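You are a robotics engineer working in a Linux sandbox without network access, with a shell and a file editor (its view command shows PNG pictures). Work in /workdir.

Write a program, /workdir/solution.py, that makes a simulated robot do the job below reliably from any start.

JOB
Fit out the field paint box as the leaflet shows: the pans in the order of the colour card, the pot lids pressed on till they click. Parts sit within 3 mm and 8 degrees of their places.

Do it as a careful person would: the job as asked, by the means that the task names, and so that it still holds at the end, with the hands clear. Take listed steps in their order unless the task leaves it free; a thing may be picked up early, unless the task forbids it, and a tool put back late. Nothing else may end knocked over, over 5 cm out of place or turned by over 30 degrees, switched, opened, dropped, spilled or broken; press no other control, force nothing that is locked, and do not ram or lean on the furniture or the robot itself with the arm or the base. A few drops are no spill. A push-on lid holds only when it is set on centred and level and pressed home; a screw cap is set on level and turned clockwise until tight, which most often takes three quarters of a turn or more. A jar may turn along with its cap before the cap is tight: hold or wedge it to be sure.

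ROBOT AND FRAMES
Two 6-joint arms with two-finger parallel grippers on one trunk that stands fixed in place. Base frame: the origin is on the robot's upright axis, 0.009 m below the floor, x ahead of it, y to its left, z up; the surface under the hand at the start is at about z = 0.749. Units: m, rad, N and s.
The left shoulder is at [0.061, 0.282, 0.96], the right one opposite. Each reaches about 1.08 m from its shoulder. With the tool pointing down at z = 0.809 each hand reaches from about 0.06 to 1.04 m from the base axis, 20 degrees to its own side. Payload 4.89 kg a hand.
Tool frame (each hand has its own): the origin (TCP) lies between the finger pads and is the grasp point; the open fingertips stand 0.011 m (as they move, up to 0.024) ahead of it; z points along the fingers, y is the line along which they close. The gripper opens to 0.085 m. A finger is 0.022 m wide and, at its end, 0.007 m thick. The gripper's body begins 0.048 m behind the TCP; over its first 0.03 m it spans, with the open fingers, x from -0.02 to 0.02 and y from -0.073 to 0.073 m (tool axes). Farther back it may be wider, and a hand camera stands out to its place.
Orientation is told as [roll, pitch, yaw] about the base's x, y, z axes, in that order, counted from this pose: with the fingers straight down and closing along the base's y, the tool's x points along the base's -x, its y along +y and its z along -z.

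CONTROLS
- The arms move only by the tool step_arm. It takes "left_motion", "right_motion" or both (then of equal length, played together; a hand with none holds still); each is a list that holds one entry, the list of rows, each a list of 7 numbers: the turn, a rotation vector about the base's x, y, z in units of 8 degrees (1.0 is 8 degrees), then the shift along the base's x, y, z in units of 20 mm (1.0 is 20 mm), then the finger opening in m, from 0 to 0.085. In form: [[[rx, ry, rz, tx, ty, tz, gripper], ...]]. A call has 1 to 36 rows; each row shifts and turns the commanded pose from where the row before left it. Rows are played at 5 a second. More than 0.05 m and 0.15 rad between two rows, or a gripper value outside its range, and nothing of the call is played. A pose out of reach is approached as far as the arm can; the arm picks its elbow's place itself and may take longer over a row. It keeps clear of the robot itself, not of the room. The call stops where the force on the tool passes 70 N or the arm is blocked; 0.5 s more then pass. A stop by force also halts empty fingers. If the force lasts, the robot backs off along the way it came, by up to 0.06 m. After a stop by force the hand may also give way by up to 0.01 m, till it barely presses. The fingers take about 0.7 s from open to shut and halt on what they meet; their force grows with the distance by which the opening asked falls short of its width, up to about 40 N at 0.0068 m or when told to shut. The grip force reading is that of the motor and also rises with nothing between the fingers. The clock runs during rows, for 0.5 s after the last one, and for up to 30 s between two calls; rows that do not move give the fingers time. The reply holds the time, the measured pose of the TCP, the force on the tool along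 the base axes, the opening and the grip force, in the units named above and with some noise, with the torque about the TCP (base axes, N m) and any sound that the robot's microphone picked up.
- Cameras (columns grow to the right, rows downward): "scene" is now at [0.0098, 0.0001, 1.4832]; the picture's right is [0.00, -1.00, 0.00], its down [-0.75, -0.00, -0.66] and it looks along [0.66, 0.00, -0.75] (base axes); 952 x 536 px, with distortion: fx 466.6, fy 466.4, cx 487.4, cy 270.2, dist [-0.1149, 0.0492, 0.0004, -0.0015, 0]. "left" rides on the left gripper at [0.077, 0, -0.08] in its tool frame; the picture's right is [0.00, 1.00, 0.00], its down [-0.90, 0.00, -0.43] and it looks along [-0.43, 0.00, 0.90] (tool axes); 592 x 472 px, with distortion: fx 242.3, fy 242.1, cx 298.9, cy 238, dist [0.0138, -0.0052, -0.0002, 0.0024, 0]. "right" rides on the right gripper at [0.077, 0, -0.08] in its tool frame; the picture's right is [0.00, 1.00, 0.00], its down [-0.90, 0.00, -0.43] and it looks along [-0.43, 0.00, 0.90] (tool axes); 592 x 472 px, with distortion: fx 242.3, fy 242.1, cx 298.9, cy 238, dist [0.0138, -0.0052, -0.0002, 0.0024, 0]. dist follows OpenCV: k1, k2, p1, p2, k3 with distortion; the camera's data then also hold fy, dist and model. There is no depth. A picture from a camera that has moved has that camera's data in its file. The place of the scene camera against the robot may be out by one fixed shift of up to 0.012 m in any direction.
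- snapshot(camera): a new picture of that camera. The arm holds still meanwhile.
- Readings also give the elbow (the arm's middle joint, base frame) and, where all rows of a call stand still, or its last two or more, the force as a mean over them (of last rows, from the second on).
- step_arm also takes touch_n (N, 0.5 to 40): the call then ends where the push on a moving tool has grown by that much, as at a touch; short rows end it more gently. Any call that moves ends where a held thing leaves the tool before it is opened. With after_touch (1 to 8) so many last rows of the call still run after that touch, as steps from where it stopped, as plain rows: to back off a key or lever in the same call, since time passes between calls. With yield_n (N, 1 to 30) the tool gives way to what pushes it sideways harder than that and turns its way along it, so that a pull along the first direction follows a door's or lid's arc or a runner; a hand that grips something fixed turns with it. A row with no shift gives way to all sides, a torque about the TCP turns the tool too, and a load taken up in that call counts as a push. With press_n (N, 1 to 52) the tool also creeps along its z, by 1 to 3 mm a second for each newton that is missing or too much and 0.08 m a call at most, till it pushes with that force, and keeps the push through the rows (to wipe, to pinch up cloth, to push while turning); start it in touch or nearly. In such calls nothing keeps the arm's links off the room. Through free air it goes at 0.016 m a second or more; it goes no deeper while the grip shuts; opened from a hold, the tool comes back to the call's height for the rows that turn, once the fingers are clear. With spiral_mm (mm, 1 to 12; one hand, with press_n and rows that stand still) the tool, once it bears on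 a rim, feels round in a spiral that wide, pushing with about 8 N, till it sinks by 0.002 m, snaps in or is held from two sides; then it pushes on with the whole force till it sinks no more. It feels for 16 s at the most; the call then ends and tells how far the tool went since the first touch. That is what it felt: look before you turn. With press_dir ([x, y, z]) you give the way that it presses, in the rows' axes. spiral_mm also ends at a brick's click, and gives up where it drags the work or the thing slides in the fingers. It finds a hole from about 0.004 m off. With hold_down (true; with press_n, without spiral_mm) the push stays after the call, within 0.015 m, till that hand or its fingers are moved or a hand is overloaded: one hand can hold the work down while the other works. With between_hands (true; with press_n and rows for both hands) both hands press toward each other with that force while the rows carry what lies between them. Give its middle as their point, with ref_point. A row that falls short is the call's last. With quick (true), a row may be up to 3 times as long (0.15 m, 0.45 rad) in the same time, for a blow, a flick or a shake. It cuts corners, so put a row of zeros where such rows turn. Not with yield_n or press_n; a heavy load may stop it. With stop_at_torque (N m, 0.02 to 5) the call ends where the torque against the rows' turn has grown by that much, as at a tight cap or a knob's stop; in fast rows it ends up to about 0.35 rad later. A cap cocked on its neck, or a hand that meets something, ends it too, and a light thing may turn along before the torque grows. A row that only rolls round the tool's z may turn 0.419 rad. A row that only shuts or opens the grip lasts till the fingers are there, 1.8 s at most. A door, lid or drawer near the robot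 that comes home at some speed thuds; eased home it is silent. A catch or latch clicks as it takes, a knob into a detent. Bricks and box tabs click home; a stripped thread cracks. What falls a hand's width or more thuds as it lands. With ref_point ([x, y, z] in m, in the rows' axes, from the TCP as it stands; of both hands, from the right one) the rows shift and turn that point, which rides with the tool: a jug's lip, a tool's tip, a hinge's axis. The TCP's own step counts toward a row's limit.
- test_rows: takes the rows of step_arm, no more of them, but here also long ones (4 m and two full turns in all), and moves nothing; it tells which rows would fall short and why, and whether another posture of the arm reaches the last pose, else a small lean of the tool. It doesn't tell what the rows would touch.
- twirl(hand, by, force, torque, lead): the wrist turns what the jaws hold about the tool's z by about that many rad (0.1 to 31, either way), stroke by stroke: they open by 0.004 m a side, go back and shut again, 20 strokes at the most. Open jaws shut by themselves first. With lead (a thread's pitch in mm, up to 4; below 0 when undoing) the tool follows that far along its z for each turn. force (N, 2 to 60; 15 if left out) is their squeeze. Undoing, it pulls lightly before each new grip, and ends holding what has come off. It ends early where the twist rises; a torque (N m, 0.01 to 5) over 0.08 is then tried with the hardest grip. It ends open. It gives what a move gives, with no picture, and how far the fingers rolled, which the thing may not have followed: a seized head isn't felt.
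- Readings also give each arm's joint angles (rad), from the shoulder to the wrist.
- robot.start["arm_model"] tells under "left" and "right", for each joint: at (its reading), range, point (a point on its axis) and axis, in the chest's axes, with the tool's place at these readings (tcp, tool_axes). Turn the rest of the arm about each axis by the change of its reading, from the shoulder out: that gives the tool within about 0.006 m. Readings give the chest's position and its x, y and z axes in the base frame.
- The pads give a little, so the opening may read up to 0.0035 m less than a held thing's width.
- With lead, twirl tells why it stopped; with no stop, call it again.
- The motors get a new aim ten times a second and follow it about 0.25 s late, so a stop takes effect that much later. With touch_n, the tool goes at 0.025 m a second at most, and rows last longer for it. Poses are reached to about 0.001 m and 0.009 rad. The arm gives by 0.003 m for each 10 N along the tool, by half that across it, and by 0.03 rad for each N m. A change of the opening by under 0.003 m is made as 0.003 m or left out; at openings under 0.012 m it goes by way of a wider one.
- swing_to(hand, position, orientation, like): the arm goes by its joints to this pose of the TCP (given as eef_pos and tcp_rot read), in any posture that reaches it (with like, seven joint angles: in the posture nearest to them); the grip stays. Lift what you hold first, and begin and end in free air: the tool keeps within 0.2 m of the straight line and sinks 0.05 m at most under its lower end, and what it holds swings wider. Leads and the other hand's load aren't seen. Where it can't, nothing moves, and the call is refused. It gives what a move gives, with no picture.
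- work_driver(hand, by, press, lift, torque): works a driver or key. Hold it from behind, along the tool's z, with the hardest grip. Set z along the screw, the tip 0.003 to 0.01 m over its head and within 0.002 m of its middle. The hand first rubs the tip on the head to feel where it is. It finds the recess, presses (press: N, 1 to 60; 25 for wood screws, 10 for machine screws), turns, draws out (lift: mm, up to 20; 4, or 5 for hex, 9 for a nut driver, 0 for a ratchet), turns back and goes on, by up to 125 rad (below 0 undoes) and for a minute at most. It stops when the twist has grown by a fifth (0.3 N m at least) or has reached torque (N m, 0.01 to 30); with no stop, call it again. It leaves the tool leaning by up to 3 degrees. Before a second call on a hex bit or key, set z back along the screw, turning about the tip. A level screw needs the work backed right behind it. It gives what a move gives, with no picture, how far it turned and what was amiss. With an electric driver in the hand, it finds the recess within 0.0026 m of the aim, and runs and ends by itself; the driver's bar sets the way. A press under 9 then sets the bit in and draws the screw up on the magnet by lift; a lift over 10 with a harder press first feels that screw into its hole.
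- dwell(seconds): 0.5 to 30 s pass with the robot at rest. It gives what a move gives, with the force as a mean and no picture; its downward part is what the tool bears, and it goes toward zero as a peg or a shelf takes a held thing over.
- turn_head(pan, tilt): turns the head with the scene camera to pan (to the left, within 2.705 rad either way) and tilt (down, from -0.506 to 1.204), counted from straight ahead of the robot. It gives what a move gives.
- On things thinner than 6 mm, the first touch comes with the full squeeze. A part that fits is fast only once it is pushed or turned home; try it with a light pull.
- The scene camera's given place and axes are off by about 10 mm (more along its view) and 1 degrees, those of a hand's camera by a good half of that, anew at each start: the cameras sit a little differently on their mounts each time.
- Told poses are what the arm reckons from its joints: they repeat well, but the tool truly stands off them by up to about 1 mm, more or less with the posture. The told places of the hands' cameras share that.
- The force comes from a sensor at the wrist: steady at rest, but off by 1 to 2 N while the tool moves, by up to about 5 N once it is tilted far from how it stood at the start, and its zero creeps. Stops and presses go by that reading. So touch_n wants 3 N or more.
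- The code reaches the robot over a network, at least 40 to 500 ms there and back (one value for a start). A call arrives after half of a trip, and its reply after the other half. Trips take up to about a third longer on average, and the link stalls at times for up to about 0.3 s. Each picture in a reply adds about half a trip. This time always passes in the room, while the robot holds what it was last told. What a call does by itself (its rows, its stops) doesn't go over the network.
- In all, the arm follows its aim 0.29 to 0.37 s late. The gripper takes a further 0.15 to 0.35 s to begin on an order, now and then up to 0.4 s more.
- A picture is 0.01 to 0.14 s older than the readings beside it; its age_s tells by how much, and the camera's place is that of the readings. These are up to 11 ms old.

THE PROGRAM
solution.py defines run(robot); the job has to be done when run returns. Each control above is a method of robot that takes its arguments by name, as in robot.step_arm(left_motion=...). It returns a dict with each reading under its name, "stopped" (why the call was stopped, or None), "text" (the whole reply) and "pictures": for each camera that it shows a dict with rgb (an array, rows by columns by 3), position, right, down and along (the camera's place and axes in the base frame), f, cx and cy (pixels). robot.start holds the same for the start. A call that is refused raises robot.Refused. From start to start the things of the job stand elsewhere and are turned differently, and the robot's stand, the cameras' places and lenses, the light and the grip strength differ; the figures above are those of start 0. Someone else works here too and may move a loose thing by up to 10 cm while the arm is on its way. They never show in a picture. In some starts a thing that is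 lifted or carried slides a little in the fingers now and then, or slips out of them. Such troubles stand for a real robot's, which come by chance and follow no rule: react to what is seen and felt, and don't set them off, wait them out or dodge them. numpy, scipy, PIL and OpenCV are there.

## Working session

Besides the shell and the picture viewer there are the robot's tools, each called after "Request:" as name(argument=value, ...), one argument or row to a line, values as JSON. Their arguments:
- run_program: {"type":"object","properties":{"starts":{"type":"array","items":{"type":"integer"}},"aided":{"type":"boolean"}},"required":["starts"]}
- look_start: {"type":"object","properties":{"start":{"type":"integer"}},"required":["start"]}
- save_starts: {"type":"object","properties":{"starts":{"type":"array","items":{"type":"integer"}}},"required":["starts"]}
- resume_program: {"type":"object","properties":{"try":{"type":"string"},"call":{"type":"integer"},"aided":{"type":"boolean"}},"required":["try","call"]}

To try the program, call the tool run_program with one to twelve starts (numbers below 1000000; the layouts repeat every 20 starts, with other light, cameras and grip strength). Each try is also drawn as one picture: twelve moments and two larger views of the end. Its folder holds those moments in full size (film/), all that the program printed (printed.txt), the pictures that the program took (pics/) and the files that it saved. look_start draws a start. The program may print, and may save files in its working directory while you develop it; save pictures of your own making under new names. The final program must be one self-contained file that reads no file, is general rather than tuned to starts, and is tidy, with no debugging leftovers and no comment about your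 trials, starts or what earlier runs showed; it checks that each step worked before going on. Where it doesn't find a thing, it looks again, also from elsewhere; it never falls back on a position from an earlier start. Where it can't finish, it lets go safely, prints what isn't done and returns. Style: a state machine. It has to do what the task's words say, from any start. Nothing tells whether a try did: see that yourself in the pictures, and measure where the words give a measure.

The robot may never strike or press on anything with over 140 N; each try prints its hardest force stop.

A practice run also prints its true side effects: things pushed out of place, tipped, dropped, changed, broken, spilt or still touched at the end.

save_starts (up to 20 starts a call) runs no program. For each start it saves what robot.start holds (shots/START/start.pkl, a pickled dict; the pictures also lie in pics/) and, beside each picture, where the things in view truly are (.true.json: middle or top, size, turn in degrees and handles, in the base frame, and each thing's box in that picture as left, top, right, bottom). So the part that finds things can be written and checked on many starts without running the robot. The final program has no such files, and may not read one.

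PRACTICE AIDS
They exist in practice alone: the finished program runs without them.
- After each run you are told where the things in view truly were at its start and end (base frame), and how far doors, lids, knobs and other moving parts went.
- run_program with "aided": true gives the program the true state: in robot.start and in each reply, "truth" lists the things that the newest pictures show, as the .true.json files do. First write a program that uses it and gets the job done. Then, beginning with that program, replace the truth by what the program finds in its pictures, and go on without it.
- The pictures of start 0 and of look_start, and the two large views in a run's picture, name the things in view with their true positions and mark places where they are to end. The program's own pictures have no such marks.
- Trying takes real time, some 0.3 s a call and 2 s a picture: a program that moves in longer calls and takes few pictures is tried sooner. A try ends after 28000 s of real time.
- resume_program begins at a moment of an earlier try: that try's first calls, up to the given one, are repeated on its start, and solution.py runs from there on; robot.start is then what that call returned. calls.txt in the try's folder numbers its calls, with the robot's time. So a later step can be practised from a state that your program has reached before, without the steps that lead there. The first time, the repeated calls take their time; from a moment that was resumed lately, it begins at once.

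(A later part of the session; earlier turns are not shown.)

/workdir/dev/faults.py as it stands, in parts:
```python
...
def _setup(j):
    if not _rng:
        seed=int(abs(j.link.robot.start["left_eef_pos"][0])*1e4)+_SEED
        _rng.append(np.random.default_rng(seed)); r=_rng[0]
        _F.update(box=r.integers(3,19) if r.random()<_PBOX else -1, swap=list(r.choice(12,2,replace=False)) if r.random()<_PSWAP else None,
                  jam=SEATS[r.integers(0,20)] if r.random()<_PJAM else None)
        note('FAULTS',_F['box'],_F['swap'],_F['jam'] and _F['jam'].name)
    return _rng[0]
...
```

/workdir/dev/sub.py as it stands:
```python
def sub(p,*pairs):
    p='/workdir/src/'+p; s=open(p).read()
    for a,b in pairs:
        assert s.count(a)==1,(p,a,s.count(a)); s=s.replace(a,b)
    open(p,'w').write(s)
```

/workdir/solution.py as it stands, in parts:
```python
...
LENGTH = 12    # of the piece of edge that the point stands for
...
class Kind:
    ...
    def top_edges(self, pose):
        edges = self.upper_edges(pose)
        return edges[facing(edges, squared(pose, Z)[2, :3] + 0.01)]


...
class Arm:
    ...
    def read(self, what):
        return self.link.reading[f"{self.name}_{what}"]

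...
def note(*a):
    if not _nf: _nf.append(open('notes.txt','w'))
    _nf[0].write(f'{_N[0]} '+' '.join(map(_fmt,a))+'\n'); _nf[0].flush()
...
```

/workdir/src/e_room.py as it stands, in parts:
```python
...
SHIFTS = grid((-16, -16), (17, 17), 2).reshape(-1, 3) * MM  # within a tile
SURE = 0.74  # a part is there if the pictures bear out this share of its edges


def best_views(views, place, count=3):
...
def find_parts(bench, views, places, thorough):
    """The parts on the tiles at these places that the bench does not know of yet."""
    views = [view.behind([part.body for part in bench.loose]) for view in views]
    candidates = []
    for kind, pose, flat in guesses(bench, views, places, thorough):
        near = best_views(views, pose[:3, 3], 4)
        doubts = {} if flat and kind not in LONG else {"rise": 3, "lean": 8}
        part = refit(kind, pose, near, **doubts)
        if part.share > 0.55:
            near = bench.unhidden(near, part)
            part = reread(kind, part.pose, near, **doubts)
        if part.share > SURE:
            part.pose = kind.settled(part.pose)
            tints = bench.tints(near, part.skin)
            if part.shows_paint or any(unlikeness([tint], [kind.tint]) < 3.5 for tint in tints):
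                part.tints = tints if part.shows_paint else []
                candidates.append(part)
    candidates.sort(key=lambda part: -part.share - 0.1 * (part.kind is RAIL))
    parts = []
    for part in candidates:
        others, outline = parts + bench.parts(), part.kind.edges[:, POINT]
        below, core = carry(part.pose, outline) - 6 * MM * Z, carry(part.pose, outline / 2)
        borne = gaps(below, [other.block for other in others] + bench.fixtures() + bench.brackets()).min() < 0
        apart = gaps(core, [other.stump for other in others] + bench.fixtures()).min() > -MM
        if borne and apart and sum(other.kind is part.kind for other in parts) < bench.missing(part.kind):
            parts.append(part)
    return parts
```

View /workdir/tmp/a.png

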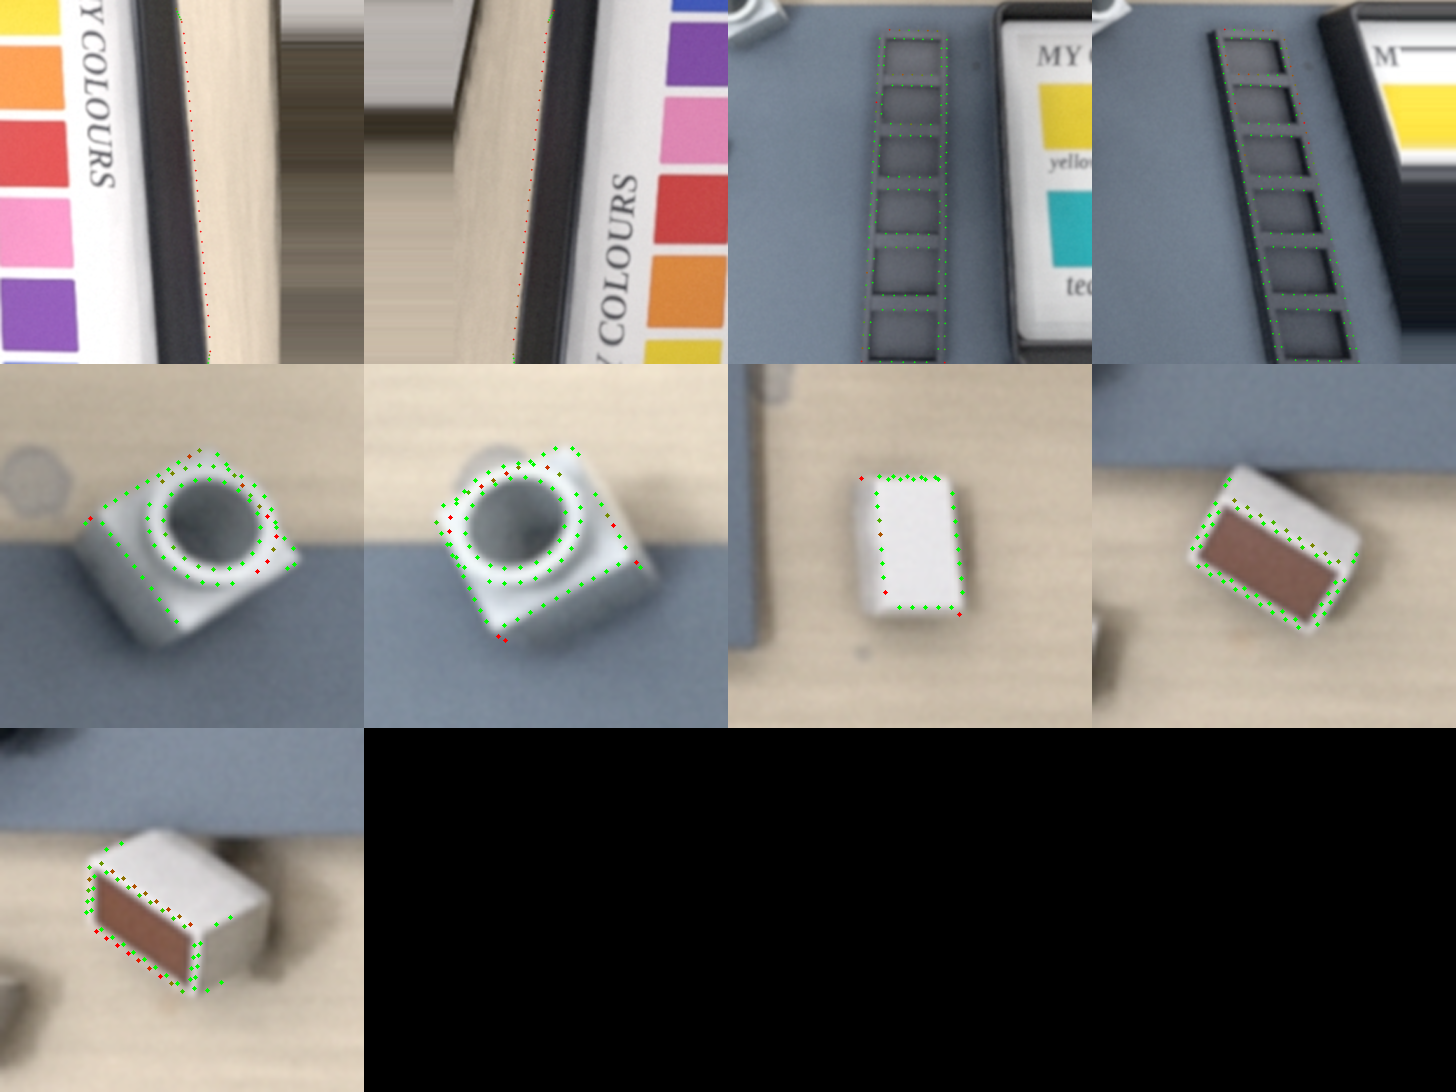

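```bash
cd /workdir/dev && export OMP_NUM_THREADS=1 && python3 - <<'E'
from sub import sub
sub('e_room.py',("""        if part.share > SURE:
            part.pose = kind.settled""","""        if part.share > SURE and part.length / len(near) > IN_SIGHT * kind.top_edges(part.pose)[:, LENGTH].sum():
            part.pose = kind.settled"""),
("""SURE = 0.74  # a part is there if the pictures bear out this share of its edges
""","""SURE = 0.74     # a part is there if the pictures bear out this share of its edges
IN_SIGHT = 300  # and if each shows so many pixels of them for a metre of their length
"""))
E
python3 fs.py 020_start38 | cut -c1-100
python3 - <<'E'
s=open('/workdir/dev/faults.py').read()
s=s.replace("        note('FAULTS'","        if _F['swap']: _F['box']=-1\n        note('FAULTS'")
open('/workdir/dev/faults.py','w').write(s)
E
cd /workdir && cp -r src tmp/src_021 && ./build.sh 1300 16 && (cat dev/faults.py; echo '_SEED=2;_PDROP=0.7;_PBOX=0.2;_PSWAP=0.2;_PJAM=0.4') >> solution.py
```

```text
020_start38 20 20 minshare 0.76 maxtilt 180 maxd 309.2 28 s {'rail': 0.7, 'brush': 1.0, 'pot': 1.0, 
     [(533, 'pan'), (2301, 'lid'), (2325, 'pan'), (2354, 'pan')]
1669 solution.py
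```

Request:
run_program(
  starts=[20,22,24,29,32,38],
)

```text
start 20: the program ran to its end; ended at 1835 s after 895 calls; force stops 0; side effects: none; picture: runs/021_start20/film.png
truly, at the start (base frame, m): pan rail middle [0.842, 0.298, 0.747], turned -33.0 degrees; pan rail middle [0.742, -0.305, 0.747], turned 89.0 degrees; yellow watercolour pan middle [0.469, -0.132, 0.741], turned 154.0 degrees; orange watercolour pan middle [0.457, 0.245, 0.741], turned 105.0 degrees; red watercolour pan middle [0.573, -0.408, 0.748], turned -128.0 degrees; pink watercolour pan middle [0.638, 0.264, 0.75], turned 92.0 degrees; purple watercolour pan middle [0.454, -0.023, 0.741], turned -24.0 degrees; blue watercolour pan middle [0.586, -0.225, 0.75], turned -178.0 degrees; teal watercolour pan middle [0.577, 0.408, 0.75], turned -138.0 degrees; green watercolour pan middle [0.65, -0.283, 0.75], turned 74.0 degrees; beige watercolour pan middle [0.593, 0.222, 0.75], turned -105.0 degrees; brown watercolour pan middle [0.46, -0.255, 0.741], turned -114.0 degrees; grey watercolour pan middle [0.594, -0.293, 0.75], turned -89.0 degrees; black watercolour pan middle [0.553, 0.322, 0.75], turned 29.0 degrees; water pot middle [0.689, 0.326, 0.757], turned -28.0 degrees; water pot middle [0.81, -0.319, 0.757], turned 55.0 degrees
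truly, at the end (base frame, m): pan rail middle [0.646, 0.043, 0.753], turned 90.0 degrees; pan rail middle [0.585, 0.043, 0.753], turned 90.0 degrees; yellow watercolour pan middle [0.647, 0.108, 0.759], turned -90.0 degrees; orange watercolour pan middle [0.647, 0.081, 0.759], turned -90.0 degrees; red watercolour pan middle [0.647, 0.055, 0.759], turned -90.0 degrees; pink watercolour pan middle [0.647, 0.03, 0.759], turned -90.0 degrees; purple watercolour pan middle [0.646, 0.004, 0.759], turned 90.0 degrees; blue watercolour pan middle [0.646, -0.022, 0.759], turned -90.0 degrees; teal watercolour pan middle [0.586, 0.108, 0.759], turned -90.0 degrees; green watercolour pan middle [0.585, 0.082, 0.759], turned 90.0 degrees; beige watercolour pan middle [0.585, 0.056, 0.759], turned -90.0 degrees; brown watercolour pan middle [0.586, 0.03, 0.759], turned -90.0 degrees; grey watercolour pan middle [0.586, 0.004, 0.759], turned 90.0 degrees; black watercolour pan middle [0.586, -0.023, 0.759], turned 90.0 degrees; water pot middle [0.585, -0.086, 0.763], turned 90.0 degrees; water pot middle [0.646, -0.087, 0.763], turned 180.0 degrees
INSERT: dropped on purpose
PICK: the fingers did not close on the pan
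INSERT: dropped on purpose
INSERT: dropped on purpose
INSERT: dropped on purpose
INSERT: dropped on purpose
INSERT: dropped on purpose
INSERT: dropped on purpose
INSPECT: the pan 7 of the card is not as it should be
INSPECT: the pan 8 of the card is not as it should be
The paint box is fitted out.
real 2031 cpu 740

start 22: the program ran to its end; ended at 1457 s after 843 calls; force stops 0; side effects: none; picture: runs/021_start22/film.png
truly, at the start (base frame, m): pan rail middle [0.829, 0.198, 0.762], turned 165.0 degrees; pan rail middle [0.73, -0.468, 0.762], turned -5.0 degrees; yellow watercolour pan middle [0.441, -0.307, 0.756], turned 65.0 degrees; orange watercolour pan middle [0.677, 0.203, 0.765], turned 171.0 degrees; red watercolour pan middle [0.447, -0.164, 0.756], turned -153.0 degrees; pink watercolour pan middle [0.465, 0.038, 0.756], turned 139.0 degrees; purple watercolour pan middle [0.665, 0.068, 0.765], turned -9.0 degrees; blue watercolour pan middle [0.445, -0.097, 0.756], turned -169.0 degrees; teal watercolour pan middle [0.676, 0.264, 0.765], turned -166.0 degrees; green watercolour pan middle [0.621, -0.48, 0.765], turned -23.0 degrees; beige watercolour pan middle [0.524, 0.149, 0.765], turned -111.0 degrees; brown watercolour pan middle [0.414, -0.399, 0.756], turned -176.0 degrees; grey watercolour pan middle [0.523, -0.357, 0.765], turned -83.0 degrees; black watercolour pan middle [0.588, 0.276, 0.765], turned -165.0 degrees; water pot middle [0.789, 0.275, 0.772], turned -140.0 degrees; water pot middle [0.683, -0.33, 0.772], turned -72.0 degrees
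truly, at the end (base frame, m): pan rail middle [0.642, -0.073, 0.768], turned -96.0 degrees; pan rail middle [0.58, -0.066, 0.768], turned 83.0 degrees; yellow watercolour pan middle [0.649, -0.008, 0.774], turned 84.0 degrees; orange watercolour pan middle [0.646, -0.034, 0.774], turned -96.0 degrees; red watercolour pan middle [0.643, -0.06, 0.774], turned -96.0 degrees; pink watercolour pan middle [0.641, -0.085, 0.774], turned -96.0 degrees; purple watercolour pan middle [0.638, -0.111, 0.774], turned -96.0 degrees; blue watercolour pan middle [0.635, -0.137, 0.774], turned -96.0 degrees; teal watercolour pan middle [0.588, -0.001, 0.774], turned -97.0 degrees; green watercolour pan middle [0.585, -0.027, 0.774], turned 83.0 degrees; beige watercolour pan middle [0.582, -0.052, 0.774], turned -97.0 degrees; brown watercolour pan middle [0.579, -0.079, 0.774], turned -97.0 degrees; grey watercolour pan middle [0.576, -0.105, 0.774], turned 83.0 degrees; black watercolour pan middle [0.573, -0.13, 0.774], turned -97.0 degrees; water pot middle [0.567, -0.194, 0.778], turned -96.0 degrees; water pot middle [0.627, -0.201, 0.778], turned -6.0 degrees
PICK: the rail is not where it was
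INSERT: dropped on purpose
INSERT: dropped on purpose
INSERT: dropped on purpose
INSERT: dropped on purpose
INSERT: dropped on purpose
PICK: the fingers met something on their way to the lid
PICK: the fingers met something on their way to the lid
INSERT: dropped on purpose
INSERT: the brush sits askew in the fingers
SET_ASIDE: the brush did not stay as it was put down
The paint box is fitted out.
real 1596 cpu 511

start 24: the program ran to its end; ended at 1260 s after 611 calls; force stops 0; side effects: none; picture: runs/021_start24/film.png
truly, at the start (base frame, m): pan rail middle [0.823, 0.23, 0.757], turned 152.0 degrees; pan rail middle [0.708, -0.305, 0.757], turned -98.0 degrees; yellow watercolour pan middle [0.395, -0.395, 0.751], turned -90.0 degrees; orange watercolour pan middle [0.669, 0.364, 0.76], turned 127.0 degrees; red watercolour pan middle [0.482, -0.195, 0.76], turned -135.0 degrees; pink watercolour pan middle [0.443, 0.109, 0.751], turned -102.0 degrees; purple watercolour pan middle [0.527, 0.315, 0.76], turned -91.0 degrees; blue watercolour pan middle [0.452, -0.127, 0.756], turned -73.0 degrees; teal watercolour pan middle [0.502, 0.172, 0.76], turned -137.0 degrees; green watercolour pan middle [0.652, -0.33, 0.76], turned -50.0 degrees; beige watercolour pan middle [0.575, 0.302, 0.76], turned -21.0 degrees; brown watercolour pan middle [0.433, -0.02, 0.751], turned -146.0 degrees; grey watercolour pan middle [0.545, -0.296, 0.76], turned -115.0 degrees; black watercolour pan middle [0.556, 0.227, 0.76], turned 13.0 degrees; water pot middle [0.786, 0.144, 0.767], turned 175.0 degrees; water pot middle [0.641, -0.234, 0.767], turned -88.0 degrees
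truly, at the end (base frame, m): pan rail middle [0.625, -0.003, 0.763], turned -95.0 degrees; pan rail middle [0.565, 0.002, 0.763], turned -95.0 degrees; yellow watercolour pan middle [0.632, 0.062, 0.769], turned 85.0 degrees; orange watercolour pan middle [0.629, 0.036, 0.769], turned -95.0 degrees; red watercolour pan middle [0.627, 0.01, 0.769], turned -95.0 degrees; pink watercolour pan middle [0.624, -0.015, 0.769], turned -95.0 degrees; purple watercolour pan middle [0.622, -0.042, 0.769], turned -95.0 degrees; blue watercolour pan middle [0.62, -0.068, 0.769], turned 85.0 degrees; teal watercolour pan middle [0.571, 0.067, 0.769], turned -95.0 degrees; green watercolour pan middle [0.568, 0.041, 0.769], turned 85.0 degrees; beige watercolour pan middle [0.566, 0.015, 0.769], turned 85.0 degrees; brown watercolour pan middle [0.564, -0.011, 0.769], turned -95.0 degrees; grey watercolour pan middle [0.562, -0.037, 0.769], turned -95.0 degrees; black watercolour pan middle [0.559, -0.063, 0.769], turned 85.0 degrees; water pot middle [0.553, -0.127, 0.773], turned -95.0 degrees; water pot middle [0.614, -0.132, 0.773], turned 85.0 degrees
INSERT: dropped on purpose
INSERT: dropped on purpose
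INSERT: dropped on purpose
INSERT: dropped on purpose
INSERT: dropped on purpose
INSERT: dropped on purpose
The paint box is fitted out.
real 1168 cpu 251

start 29: the program ran to its end; ended at 1448 s after 833 calls; force stops 0; side effects: none; picture: runs/021_start29/film.png
truly, at the start (base frame, m): pan rail middle [0.841, 0.213, 0.754], turned 134.0 degrees; pan rail middle [0.754, -0.319, 0.754], turned -97.0 degrees; yellow watercolour pan middle [0.666, -0.226, 0.757], turned 121.0 degrees; orange watercolour pan middle [0.552, 0.329, 0.757], turned -75.0 degrees; red watercolour pan middle [0.659, -0.447, 0.757], turned 131.0 degrees; pink watercolour pan middle [0.488, 0.159, 0.748], turned -42.0 degrees; purple watercolour pan middle [0.49, 0.251, 0.748], turned 148.0 degrees; blue watercolour pan middle [0.491, -0.247, 0.753], turned 80.0 degrees; teal watercolour pan middle [0.608, 0.331, 0.757], turned 25.0 degrees; green watercolour pan middle [0.668, -0.375, 0.757], turned -44.0 degrees; beige watercolour pan middle [0.644, 0.202, 0.757], turned -93.0 degrees; brown watercolour pan middle [0.474, -0.108, 0.748], turned -151.0 degrees; grey watercolour pan middle [0.542, -0.345, 0.757], turned -86.0 degrees; black watercolour pan middle [0.514, 0.215, 0.751], turned 168.0 degrees; water pot middle [0.749, 0.116, 0.764], turned -66.0 degrees; water pot middle [0.821, -0.254, 0.764], turned 58.0 degrees
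truly, at the end (base frame, m): pan rail middle [0.665, -0.019, 0.76], turned -94.0 degrees; pan rail middle [0.605, -0.015, 0.76], turned -94.0 degrees; yellow watercolour pan middle [0.669, 0.046, 0.766], turned -94.0 degrees; orange watercolour pan middle [0.668, 0.02, 0.766], turned 86.0 degrees; red watercolour pan middle [0.666, -0.006, 0.766], turned -94.0 degrees; pink watercolour pan middle [0.665, -0.032, 0.766], turned 86.0 degrees; purple watercolour pan middle [0.663, -0.058, 0.766], turned -94.0 degrees; blue watercolour pan middle [0.661, -0.084, 0.766], turned 86.0 degrees; teal watercolour pan middle [0.609, 0.05, 0.766], turned 86.0 degrees; green watercolour pan middle [0.608, 0.024, 0.766], turned 86.0 degrees; beige watercolour pan middle [0.605, -0.002, 0.766], turned -94.0 degrees; brown watercolour pan middle [0.604, -0.028, 0.766], turned -94.0 degrees; grey watercolour pan middle [0.602, -0.054, 0.766], turned 86.0 degrees; black watercolour pan middle [0.6, -0.08, 0.766], turned 86.0 degrees; water pot middle [0.596, -0.144, 0.77], turned -4.0 degrees; water pot middle [0.657, -0.148, 0.77], turned -94.0 degrees
INSERT: dropped on purpose
INSERT: dropped on purpose
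INSERT: dropped on purpose
INSERT: dropped on purpose
PRESS_LID: the lid did not click
INSERT: dropped on purpose
The paint box is fitted out.
real 1428 cpu 321

start 32: the program ran to its end; ended at 1735 s after 984 calls; force stops 0; side effects: none; picture: runs/021_start32/film.png
truly, at the start (base frame, m): pan rail middle [0.781, 0.172, 0.759], turned -92.0 degrees; pan rail middle [0.741, -0.346, 0.759], turned -97.0 degrees; yellow watercolour pan middle [0.446, -0.226, 0.753], turned -86.0 degrees; orange watercolour pan middle [0.674, 0.134, 0.762], turned -166.0 degrees; red watercolour pan middle [0.433, -0.459, 0.753], turned 111.0 degrees; pink watercolour pan middle [0.599, 0.306, 0.762], turned 81.0 degrees; purple watercolour pan middle [0.647, 0.359, 0.755], turned -120.0 degrees; blue watercolour pan middle [0.547, -0.486, 0.76], turned -154.0 degrees; teal watercolour pan middle [0.62, 0.146, 0.762], turned -151.0 degrees; green watercolour pan middle [0.481, -0.331, 0.76], turned 51.0 degrees; beige watercolour pan middle [0.52, 0.291, 0.757], turned -86.0 degrees; brown watercolour pan middle [0.433, -0.368, 0.753], turned 84.0 degrees; grey watercolour pan middle [0.619, -0.33, 0.762], turned 147.0 degrees; black watercolour pan middle [0.571, 0.171, 0.762], turned -116.0 degrees; water pot middle [0.867, 0.164, 0.769], turned 171.0 degrees; water pot middle [0.845, -0.26, 0.769], turned -105.0 degrees
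truly, at the end (base frame, m): pan rail middle [0.655, -0.045, 0.765], turned -94.0 degrees; pan rail middle [0.594, -0.04, 0.765], turned -94.0 degrees; yellow watercolour pan middle [0.66, 0.02, 0.771], turned 86.0 degrees; orange watercolour pan middle [0.658, -0.006, 0.771], turned -94.0 degrees; red watercolour pan middle [0.656, -0.031, 0.771], turned -95.0 degrees; pink watercolour pan middle [0.653, -0.058, 0.771], turned 86.0 degrees; purple watercolour pan middle [0.652, -0.084, 0.771], turned -94.0 degrees; blue watercolour pan middle [0.65, -0.109, 0.771], turned -94.0 degrees; teal watercolour pan middle [0.599, 0.025, 0.771], turned -95.0 degrees; green watercolour pan middle [0.597, -0.001, 0.771], turned 86.0 degrees; beige watercolour pan middle [0.595, -0.027, 0.771], turned 86.0 degrees; brown watercolour pan middle [0.593, -0.053, 0.771], turned 86.0 degrees; grey watercolour pan middle [0.591, -0.079, 0.771], turned -94.0 degrees; black watercolour pan middle [0.589, -0.105, 0.771], turned -94.0 degrees; water pot middle [0.583, -0.17, 0.775], turned -94.0 degrees; water pot middle [0.645, -0.174, 0.775], turned -4.0 degrees
INSERT: dropped on purpose
INSERT: dropped on purpose
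SET_ASIDE: dropped on purpose
PICK: the fingers did not close on the pan
INSERT: dropped on purpose
INSERT: dropped on purpose
INSERT: dropped on purpose
INSERT: the brush is no longer in the fingers
INSERT: dropped on purpose
The paint box is fitted out.
real 2062 cpu 766

start 38: the program ran to its end; ended at 1593 s after 911 calls; force stops 0; side effects: none; picture: runs/021_start38/film.png
truly, at the start (base frame, m): pan rail middle [0.609, 0.286, 0.755], turned 5.0 degrees; pan rail middle [0.651, -0.152, 0.755], turned -87.0 degrees; yellow watercolour pan middle [0.441, -0.361, 0.749], turned -83.0 degrees; orange watercolour pan middle [0.377, 0.416, 0.758], turned -38.0 degrees; red watercolour pan middle [0.346, -0.047, 0.749], turned -9.0 degrees; pink watercolour pan middle [0.432, 0.254, 0.758], turned -136.0 degrees; purple watercolour pan middle [0.287, 0.445, 0.749], turned 121.0 degrees; blue watercolour pan middle [0.329, 0.05, 0.749], turned 5.0 degrees; teal watercolour pan middle [0.298, 0.267, 0.749], turned -32.0 degrees; green watercolour pan middle [0.535, -0.208, 0.758], turned -20.0 degrees; beige watercolour pan middle [0.319, 0.16, 0.749], turned 179.0 degrees; brown watercolour pan middle [0.373, -0.098, 0.752], turned -22.0 degrees; grey watercolour pan middle [0.416, -0.275, 0.758], turned -38.0 degrees; black watercolour pan middle [0.326, 0.348, 0.754], turned -61.0 degrees; water pot middle [0.691, 0.386, 0.765], turned -53.0 degrees; water pot middle [0.702, -0.058, 0.765], turned -166.0 degrees
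truly, at the end (base frame, m): pan rail middle [0.512, 0.123, 0.761], turned 96.0 degrees; pan rail middle [0.451, 0.117, 0.761], turned 96.0 degrees; yellow watercolour pan middle [0.505, 0.188, 0.767], turned -84.0 degrees; orange watercolour pan middle [0.508, 0.162, 0.767], turned 96.0 degrees; red watercolour pan middle [0.51, 0.136, 0.767], turned 96.0 degrees; pink watercolour pan middle [0.513, 0.11, 0.767], turned -84.0 degrees; purple watercolour pan middle [0.516, 0.084, 0.767], turned 96.0 degrees; blue watercolour pan middle [0.519, 0.059, 0.767], turned 96.0 degrees; teal watercolour pan middle [0.445, 0.181, 0.767], turned 96.0 degrees; green watercolour pan middle [0.448, 0.155, 0.767], turned 96.0 degrees; beige watercolour pan middle [0.45, 0.13, 0.767], turned -84.0 degrees; brown watercolour pan middle [0.453, 0.104, 0.767], turned 96.0 degrees; grey watercolour pan middle [0.456, 0.078, 0.767], turned 96.0 degrees; black watercolour pan middle [0.458, 0.052, 0.767], turned 96.0 degrees; water pot middle [0.464, -0.013, 0.771], turned 96.0 degrees; water pot middle [0.525, -0.006, 0.771], turned 6.0 degrees
INSERT: dropped on purpose
INSERT: dropped on purpose
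INSERT: dropped on purpose
INSERT: dropped on purpose
INSERT: dropped on purpose
INSERT: dropped on purpose
INSERT: the right arm stopped in row 2 (right hand): the held thing left the tool; the commanded pose is now the measured one
INSERT: dropped on purpose
The paint box is fitted out.
real 1510 cpu 400
```

```bash
cd /workdir; for d in runs/021_start*; do echo $d; grep -E "##|FAULT|found|forgot" $d/notes.txt | grep -v "on purpose" | awk '$1>75 || /FAULTS/' | cut -c1-100; done
```

```text
runs/021_start20
70 FAULTS -1 [6 7] None
96 FAULT drop rail
110 found rail 0.95 [23.85 -52.58 12.78] 0.00
130 ## PICK: the fingers did not close on the pan
143 found pan 0.99 [-148.05 -210.75 -7.87] 0.00
238 FAULT drop pan
252 found pan 0.88 [14.07 1.91 8.87] 90.00
340 FAULT drop pan
354 found pan 1.00 [45.08 -31.20 10.40] 0.00
453 FAULT drop pot
467 found pot 0.97 [66.44 -165.99 9.69] 90.00
531 FAULT drop lid
546 found lid 0.92 [78.43 -0.41 16.71] 144.51
710 FAULT drop brush
724 found brush 0.92 [-43.30 -40.81 7.25] 1.67
749 FAULT drop eraser
764 found eraser 0.90 [-51.65 -70.41 8.06] 0.00
802 ## INSPECT: the pan 7 of the card is not as it should be
802 ## INSPECT: the pan 8 of the card is not as it should be
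815 found pan 1.00 [-15.68 73.03 9.93] 0.00
815 found pan 1.00 [-15.18 99.18 9.99] 0.00
895 ## The paint box is fitted out.
895 ## real 2031 cpu 740
runs/021_start22
70 FAULTS -1 None None
89 ## PICK: the rail is not where it was
102 found rail 0.90 [179.50 -379.28 -2.32] 0.00
112 FAULT drop rail
126 found rail 0.93 [24.54 -52.52 12.82] 0.00
165 FAULT drop pan
179 found pan 0.99 [44.71 71.91 10.37] 0.00
220 FAULT drop pan
234 found pan 0.84 [46.20 152.25 9.31] 90.00
394 FAULT drop pot
408 found pot 0.95 [64.01 -175.56 9.78] 90.00
495 FAULT drop lid
510 found lid 0.94 [19.54 -1.54 14.73] 143.46
515 ## PICK: the fingers met something on their way to the lid
528 found lid 0.94 [19.51 -1.61 14.47] 143.81
533 ## PICK: the fingers met something on their way to the lid
546 found lid 0.96 [19.56 -1.64 15.11] 143.35
722 found brush 0.93 [-46.36 -339.50 -0.67] 0.00
732 FAULT drop brush
746 found brush 0.89 [-50.91 -140.26 20.90] 21.81
755 ## INSERT: the brush sits askew in the fingers
774 ## SET_ASIDE: the brush did not stay as it was put down
787 found brush 0.92 [5.44 -215.93 0.12] 0.00
843 ## The paint box is fitted out.
843 ## real 1596 cpu 511
runs/021_start24
70 FAULTS -1 None pan 10 of the card
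96 FAULT drop rail
110 found rail 0.98 [7.33 -8.80 11.52] 0.00
253 FAULT drop pan
267 found pan 0.99 [-16.25 83.75 24.60] 0.00
291 FAULT drop pan
305 found pan 1.00 [-15.50 19.61 13.72] 21.26
360 FAULT drop pot
374 found pot 0.93 [58.47 -132.87 23.69] 0.00
415 FAULT drop lid
429 found lid 0.97 [16.75 -125.68 13.12] 11.74
504 FAULT drop eraser
519 found eraser 0.94 [-45.85 -31.44 12.07] 113.22
611 ## The paint box is fitted out.
611 ## real 1168 cpu 251
runs/021_start29
70 FAULTS -1 None lid of the near pot
81 FAULT drop rail
95 found rail 0.96 [70.31 93.38 16.14] 14.77
332 FAULT drop pan
346 found pan 0.92 [-51.49 -61.76 7.63] 180.00
456 FAULT drop pot
470 found pot 0.91 [66.89 -112.92 23.28] 0.00
511 FAULT drop lid
525 found lid 0.92 [2.28 -130.52 17.26] 132.98
656 ## PRESS_LID: the lid did not click
670 found lid 0.97 [-33.58 -59.65 9.66] 166.39
756 FAULT drop brush
770 found brush 0.91 [-55.70 -62.52 9.02] 4.70
833 ## The paint box is fitted out.
833 ## real 1428 cpu 321
runs/021_start32
71 FAULTS -1 None None
97 FAULT drop rail
111 found rail 0.93 [34.16 -49.78 11.12] 0.00
200 found pan 0.86 [-27.70 -415.12 -1.03] 31.42
302 FAULT drop pan
317 found pan 0.96 [45.54 101.55 12.09] 90.00
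333 FAULT drop pan
347 found pan 0.94 [-42.90 291.51 2.92] 90.00
413 ## PICK: the fingers did not close on the pan
426 found pan 0.98 [-153.84 -454.12 -8.16] 0.00
609 FAULT drop pot
623 found pot 0.93 [116.23 -114.36 13.77] 90.00
714 FAULT drop lid
728 found lid 0.86 [48.17 -142.65 10.17] 134.50
842 FAULT drop brush
857 found brush 0.91 [-70.08 14.41 13.26] 3.08
865 ## INSERT: the brush is no longer in the fingers
879 found brush 0.89 [-70.71 13.97 12.55] 2.95
903 FAULT drop eraser
918 found eraser 0.83 [-38.40 -29.03 13.28] 77.27
984 ## The paint box is fitted out.
984 ## real 2062 cpu 766
runs/021_start38
70 FAULTS 5 None None
81 FAULT drop rail
95 found rail 0.95 [71.40 69.25 15.60] 16.11
224 FAULT drop pan
312 found pan 0.91 [77.05 -29.57 15.39] 51.38
385 FAULT box pushed -6.72
453 FAULT drop pan
467 found pan 0.97 [-36.55 -28.81 14.76] 17.25
625 FAULT drop pot
639 found pot 0.79 [74.69 43.10 25.39] 35.39
665 FAULT drop lid
679 found lid 0.89 [47.47 -142.26 10.80] 132.83
796 FAULT drop brush
810 found brush 0.83 [-75.17 -39.30 10.72] 0.00
830 ## INSERT: the right arm stopped in row 2 (right hand): the held thing left the tool; the comman
845 found brush 0.88 [-60.77 33.94 9.86] 0.00
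856 FAULT drop eraser
870 found eraser 0.86 [39.64 70.75 23.70] 0.00
911 ## The paint box is fitted out.
911 ## real 1510 cpu 400
```

```bash
cd /workdir/dev && python3 s.py 021 > ../tmp/o1.txt; cd ..; for d in runs/021*; do echo $d $(awk '$1<=75' $d/notes.txt | grep -c found); done; awk '$1>=746 && $1<=790' runs/021_start22/notes.txt | cut -c1-110; echo;  awk '$1>=857 && $1<=895' runs/021_start32/notes.txt | cut -c1-110; echo; awk '$1>=810 && $1<=850' runs/021_start38/notes.txt | cut -c1-110; echo; awk '$1>=385 && $1<=400' runs/021_start38/notes.txt | cut -c1-110; echo; awk '$1>=638 && $1<=657' runs/021_start29/notes.txt | cut -c1-110
```

```text
runs/021_start20 20
runs/021_start22 19
runs/021_start24 20
runs/021_start29 20
runs/021_start32 19
runs/021_start38 20
746 box 0.99 3318.58 [0.43 -0.24 0.28]
746 found brush 0.89 [-50.91 -140.26 20.90] 21.81
746 way 0.31 0.31 False
747 plan brush right yaw 34.45 lean 21.81  0
749 pre 0.86 [1.11 0.33 -0.53] 0.25
751 gripped 0.50 23.10 [0.00 0.50 0.20] [0.21 -0.65 0.40]
755 in hand 0.13 [-0.11 0.07 -0.00 0.00 0.00 0.30]
755 ## INSERT: the brush sits askew in the fingers
759 in hand 0.12 [-0.16 -0.09 -0.00 -0.00 0.00 -0.04]
760 lowered [1.10 0.39 58.94] [0.00 -0.20 0.50] True
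774 aside 0.72 [0.55 0.45 0.96]
774 ## SET_ASIDE: the brush did not stay as it was put down
787 box 1.00 3171.93 [0.60 -0.03 0.03]
787 found brush 0.92 [5.44 -215.93 0.12] 0.00
787 way 0.44 0.44 False
788 plan brush right yaw 89.57 lean 0.00  0
790 pre 0.92 [-0.20 0.02 -0.03] 0.21

857 box 0.97 2454.31 [0.39 0.05 -0.46]
857 found brush 0.91 [-70.08 14.41 13.26] 3.08
857 way 2.47 2.47 False
858 plan brush left yaw 74.69 lean 3.08  0
860 pre 0.74 [-0.09 -0.65 -0.01] 0.16
862 gripped 0.90 0.10 [0.20 0.30 -0.80] [-0.43 0.42 3.85]
865 ## INSERT: the brush is no longer in the fingers
879 box 0.97 2179.95 [0.39 -0.11 -0.61]
879 found brush 0.89 [-70.71 13.97 12.55] 2.95
879 way 3.01 3.01 False
880 plan brush left yaw 74.53 lean 2.95  0
882 pre 0.86 [-0.08 0.06 -0.04] 0.18
884 gripped -0.10 18.00 [-0.40 -0.30 1.00] [0.13 0.33 -0.02]
888 in hand 0.69 [-0.04 0.42 -0.00 0.00 0.01 -0.01]
888 box 1.00 489.60 [-0.26 -0.24 -0.11]
890 lowered [0.37 0.02 -0.47] [0.20 0.20 1.40] True
893 box 1.00 556.50 [-0.12 -0.02 -0.06]
893 sits brush 1 0.92 [0.01 -0.75 0.74 -0.59 -0.00 0.04]
893 way 0.00 0.00 False
894 plan eraser left yaw 19.19 lean 0.00  0

810 box 0.95 2993.69 [0.51 0.07 0.54]
810 found brush 0.83 [-75.17 -39.30 10.72] 0.00
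810 way 4.03 4.03 False
811 plan brush right yaw -83.93 lean 0.00  0
813 pre 0.78 [0.14 -0.15 -0.06] 0.26
814 touched 1.80
816 gripped -0.70 22.00 [0.40 1.30 -0.20] [0.22 0.07 2.79]
820 in hand 0.70 [0.16 0.15 0.00 -0.00 0.01 -0.43]
820 box 0.97 870.87 [0.72 0.11 0.00]
822 lowered [-0.02 -0.43 2.41] [0.70 1.10 0.60] True
823 nudge {'yield_n': 2} [-0.02 -0.33 2.31] [-1.00 2.40 9.00]
826 in hand 0.63 [-0.16 0.15 -0.00 -0.00 0.01 -0.44]
826 box 0.99 1217.86 [0.62 0.47 -0.04]
828 lowered [-0.30 0.57 2.92] [0.10 1.00 -0.20] True
829 nudge {'yield_n': 2} [-0.60 0.69 1.52] [-1.00 1.70 8.70]
830 ## INSERT: the right arm stopped in row 2 (right hand): the held thing left the tool; the commanded pose i
845 box 1.00 2770.98 [-0.15 -0.05 0.40]
845 found brush 0.88 [-60.77 33.94 9.86] 0.00
846 box 1.00 241.86 [-0.29 0.12 0.31]
846 sits brush 1 0.91 [-0.72 0.10 0.27 0.38 0.00 0.16]
846 way 0.00 0.00 False
847 plan eraser left yaw -21.35 lean 0.00  0
849 pre 0.93 [-0.12 0.10 -0.06] 0.16

385 FAULT box pushed -6.72
385 way 0.03 0.03 False
387 plan pan 4 of the card left yaw 43.87 lean 0.00  0
389 pre 0.97 [0.02 -0.09 0.01] 0.24
391 gripped 0.00 18.50 [0.70 -0.30 0.40] [-0.48 -0.58 -0.69]
395 in hand 0.77 [0.45 -0.63 0.00 -0.00 0.00 -0.05]
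395 box 0.98 2924.87 [1.16 -4.80 -0.32]
397 lowered [0.28 -0.37 0.58] [0.60 0.20 0.80] True
400 box 1.00 3013.66 [-0.30 -0.08 0.04]
400 sits pan 4 of the card 1 0.99 [0.37 -0.55 0.26 0.42 -0.00 0.06]
400 way 0.08 0.08 False

638 lowered [-0.21 0.15 6.97] [0.30 0.40 0.10] True
639 nudge {'yield_n': 2} [0.03 0.44 4.47] [-0.80 2.10 8.80]
642 in hand 0.78 [-0.43 -0.00 -0.89 -0.79 15.52 0.08]
642 box 1.00 719.14 [-0.89 -0.45 0.35]
644 lowered [-0.35 -0.21 7.09] [0.50 0.00 -0.70] True
645 nudge {'spiral_mm': 3} [0.60 4.00 1.70] [0.80 -0.20 0.30]
649 box 1.00 510.74 [-0.99 -0.41 -0.02]
651 lid touch [0.38 0.05 -1.44] [0.30 0.10 -0.30]
652 press 20 [0.78 -0.15 -3.74] [-1.60 1.20 19.20] False
653 press 32 [0.88 -0.45 -4.14] [-4.90 3.60 32.80] False
654 press 43 [0.88 -0.85 -4.34] [-7.60 5.70 42.30] False
655 press 52 [0.88 -1.15 -4.44] [-9.90 7.80 52.40] False
656 ## PRESS_LID: the lid did not clickTraceback (most recent call last):
  File "/workdir/dev/s.py", line 12, in <module>
    kind=next((x for x in ('lid','pan','rail','pot','brush','eraser') if x in w),'other'); odd='aside' in w or v[0]>3 or v[2]>1; aside='aside' in w
                                                                                                                         ~^^^
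IndexError: list index out of range
```

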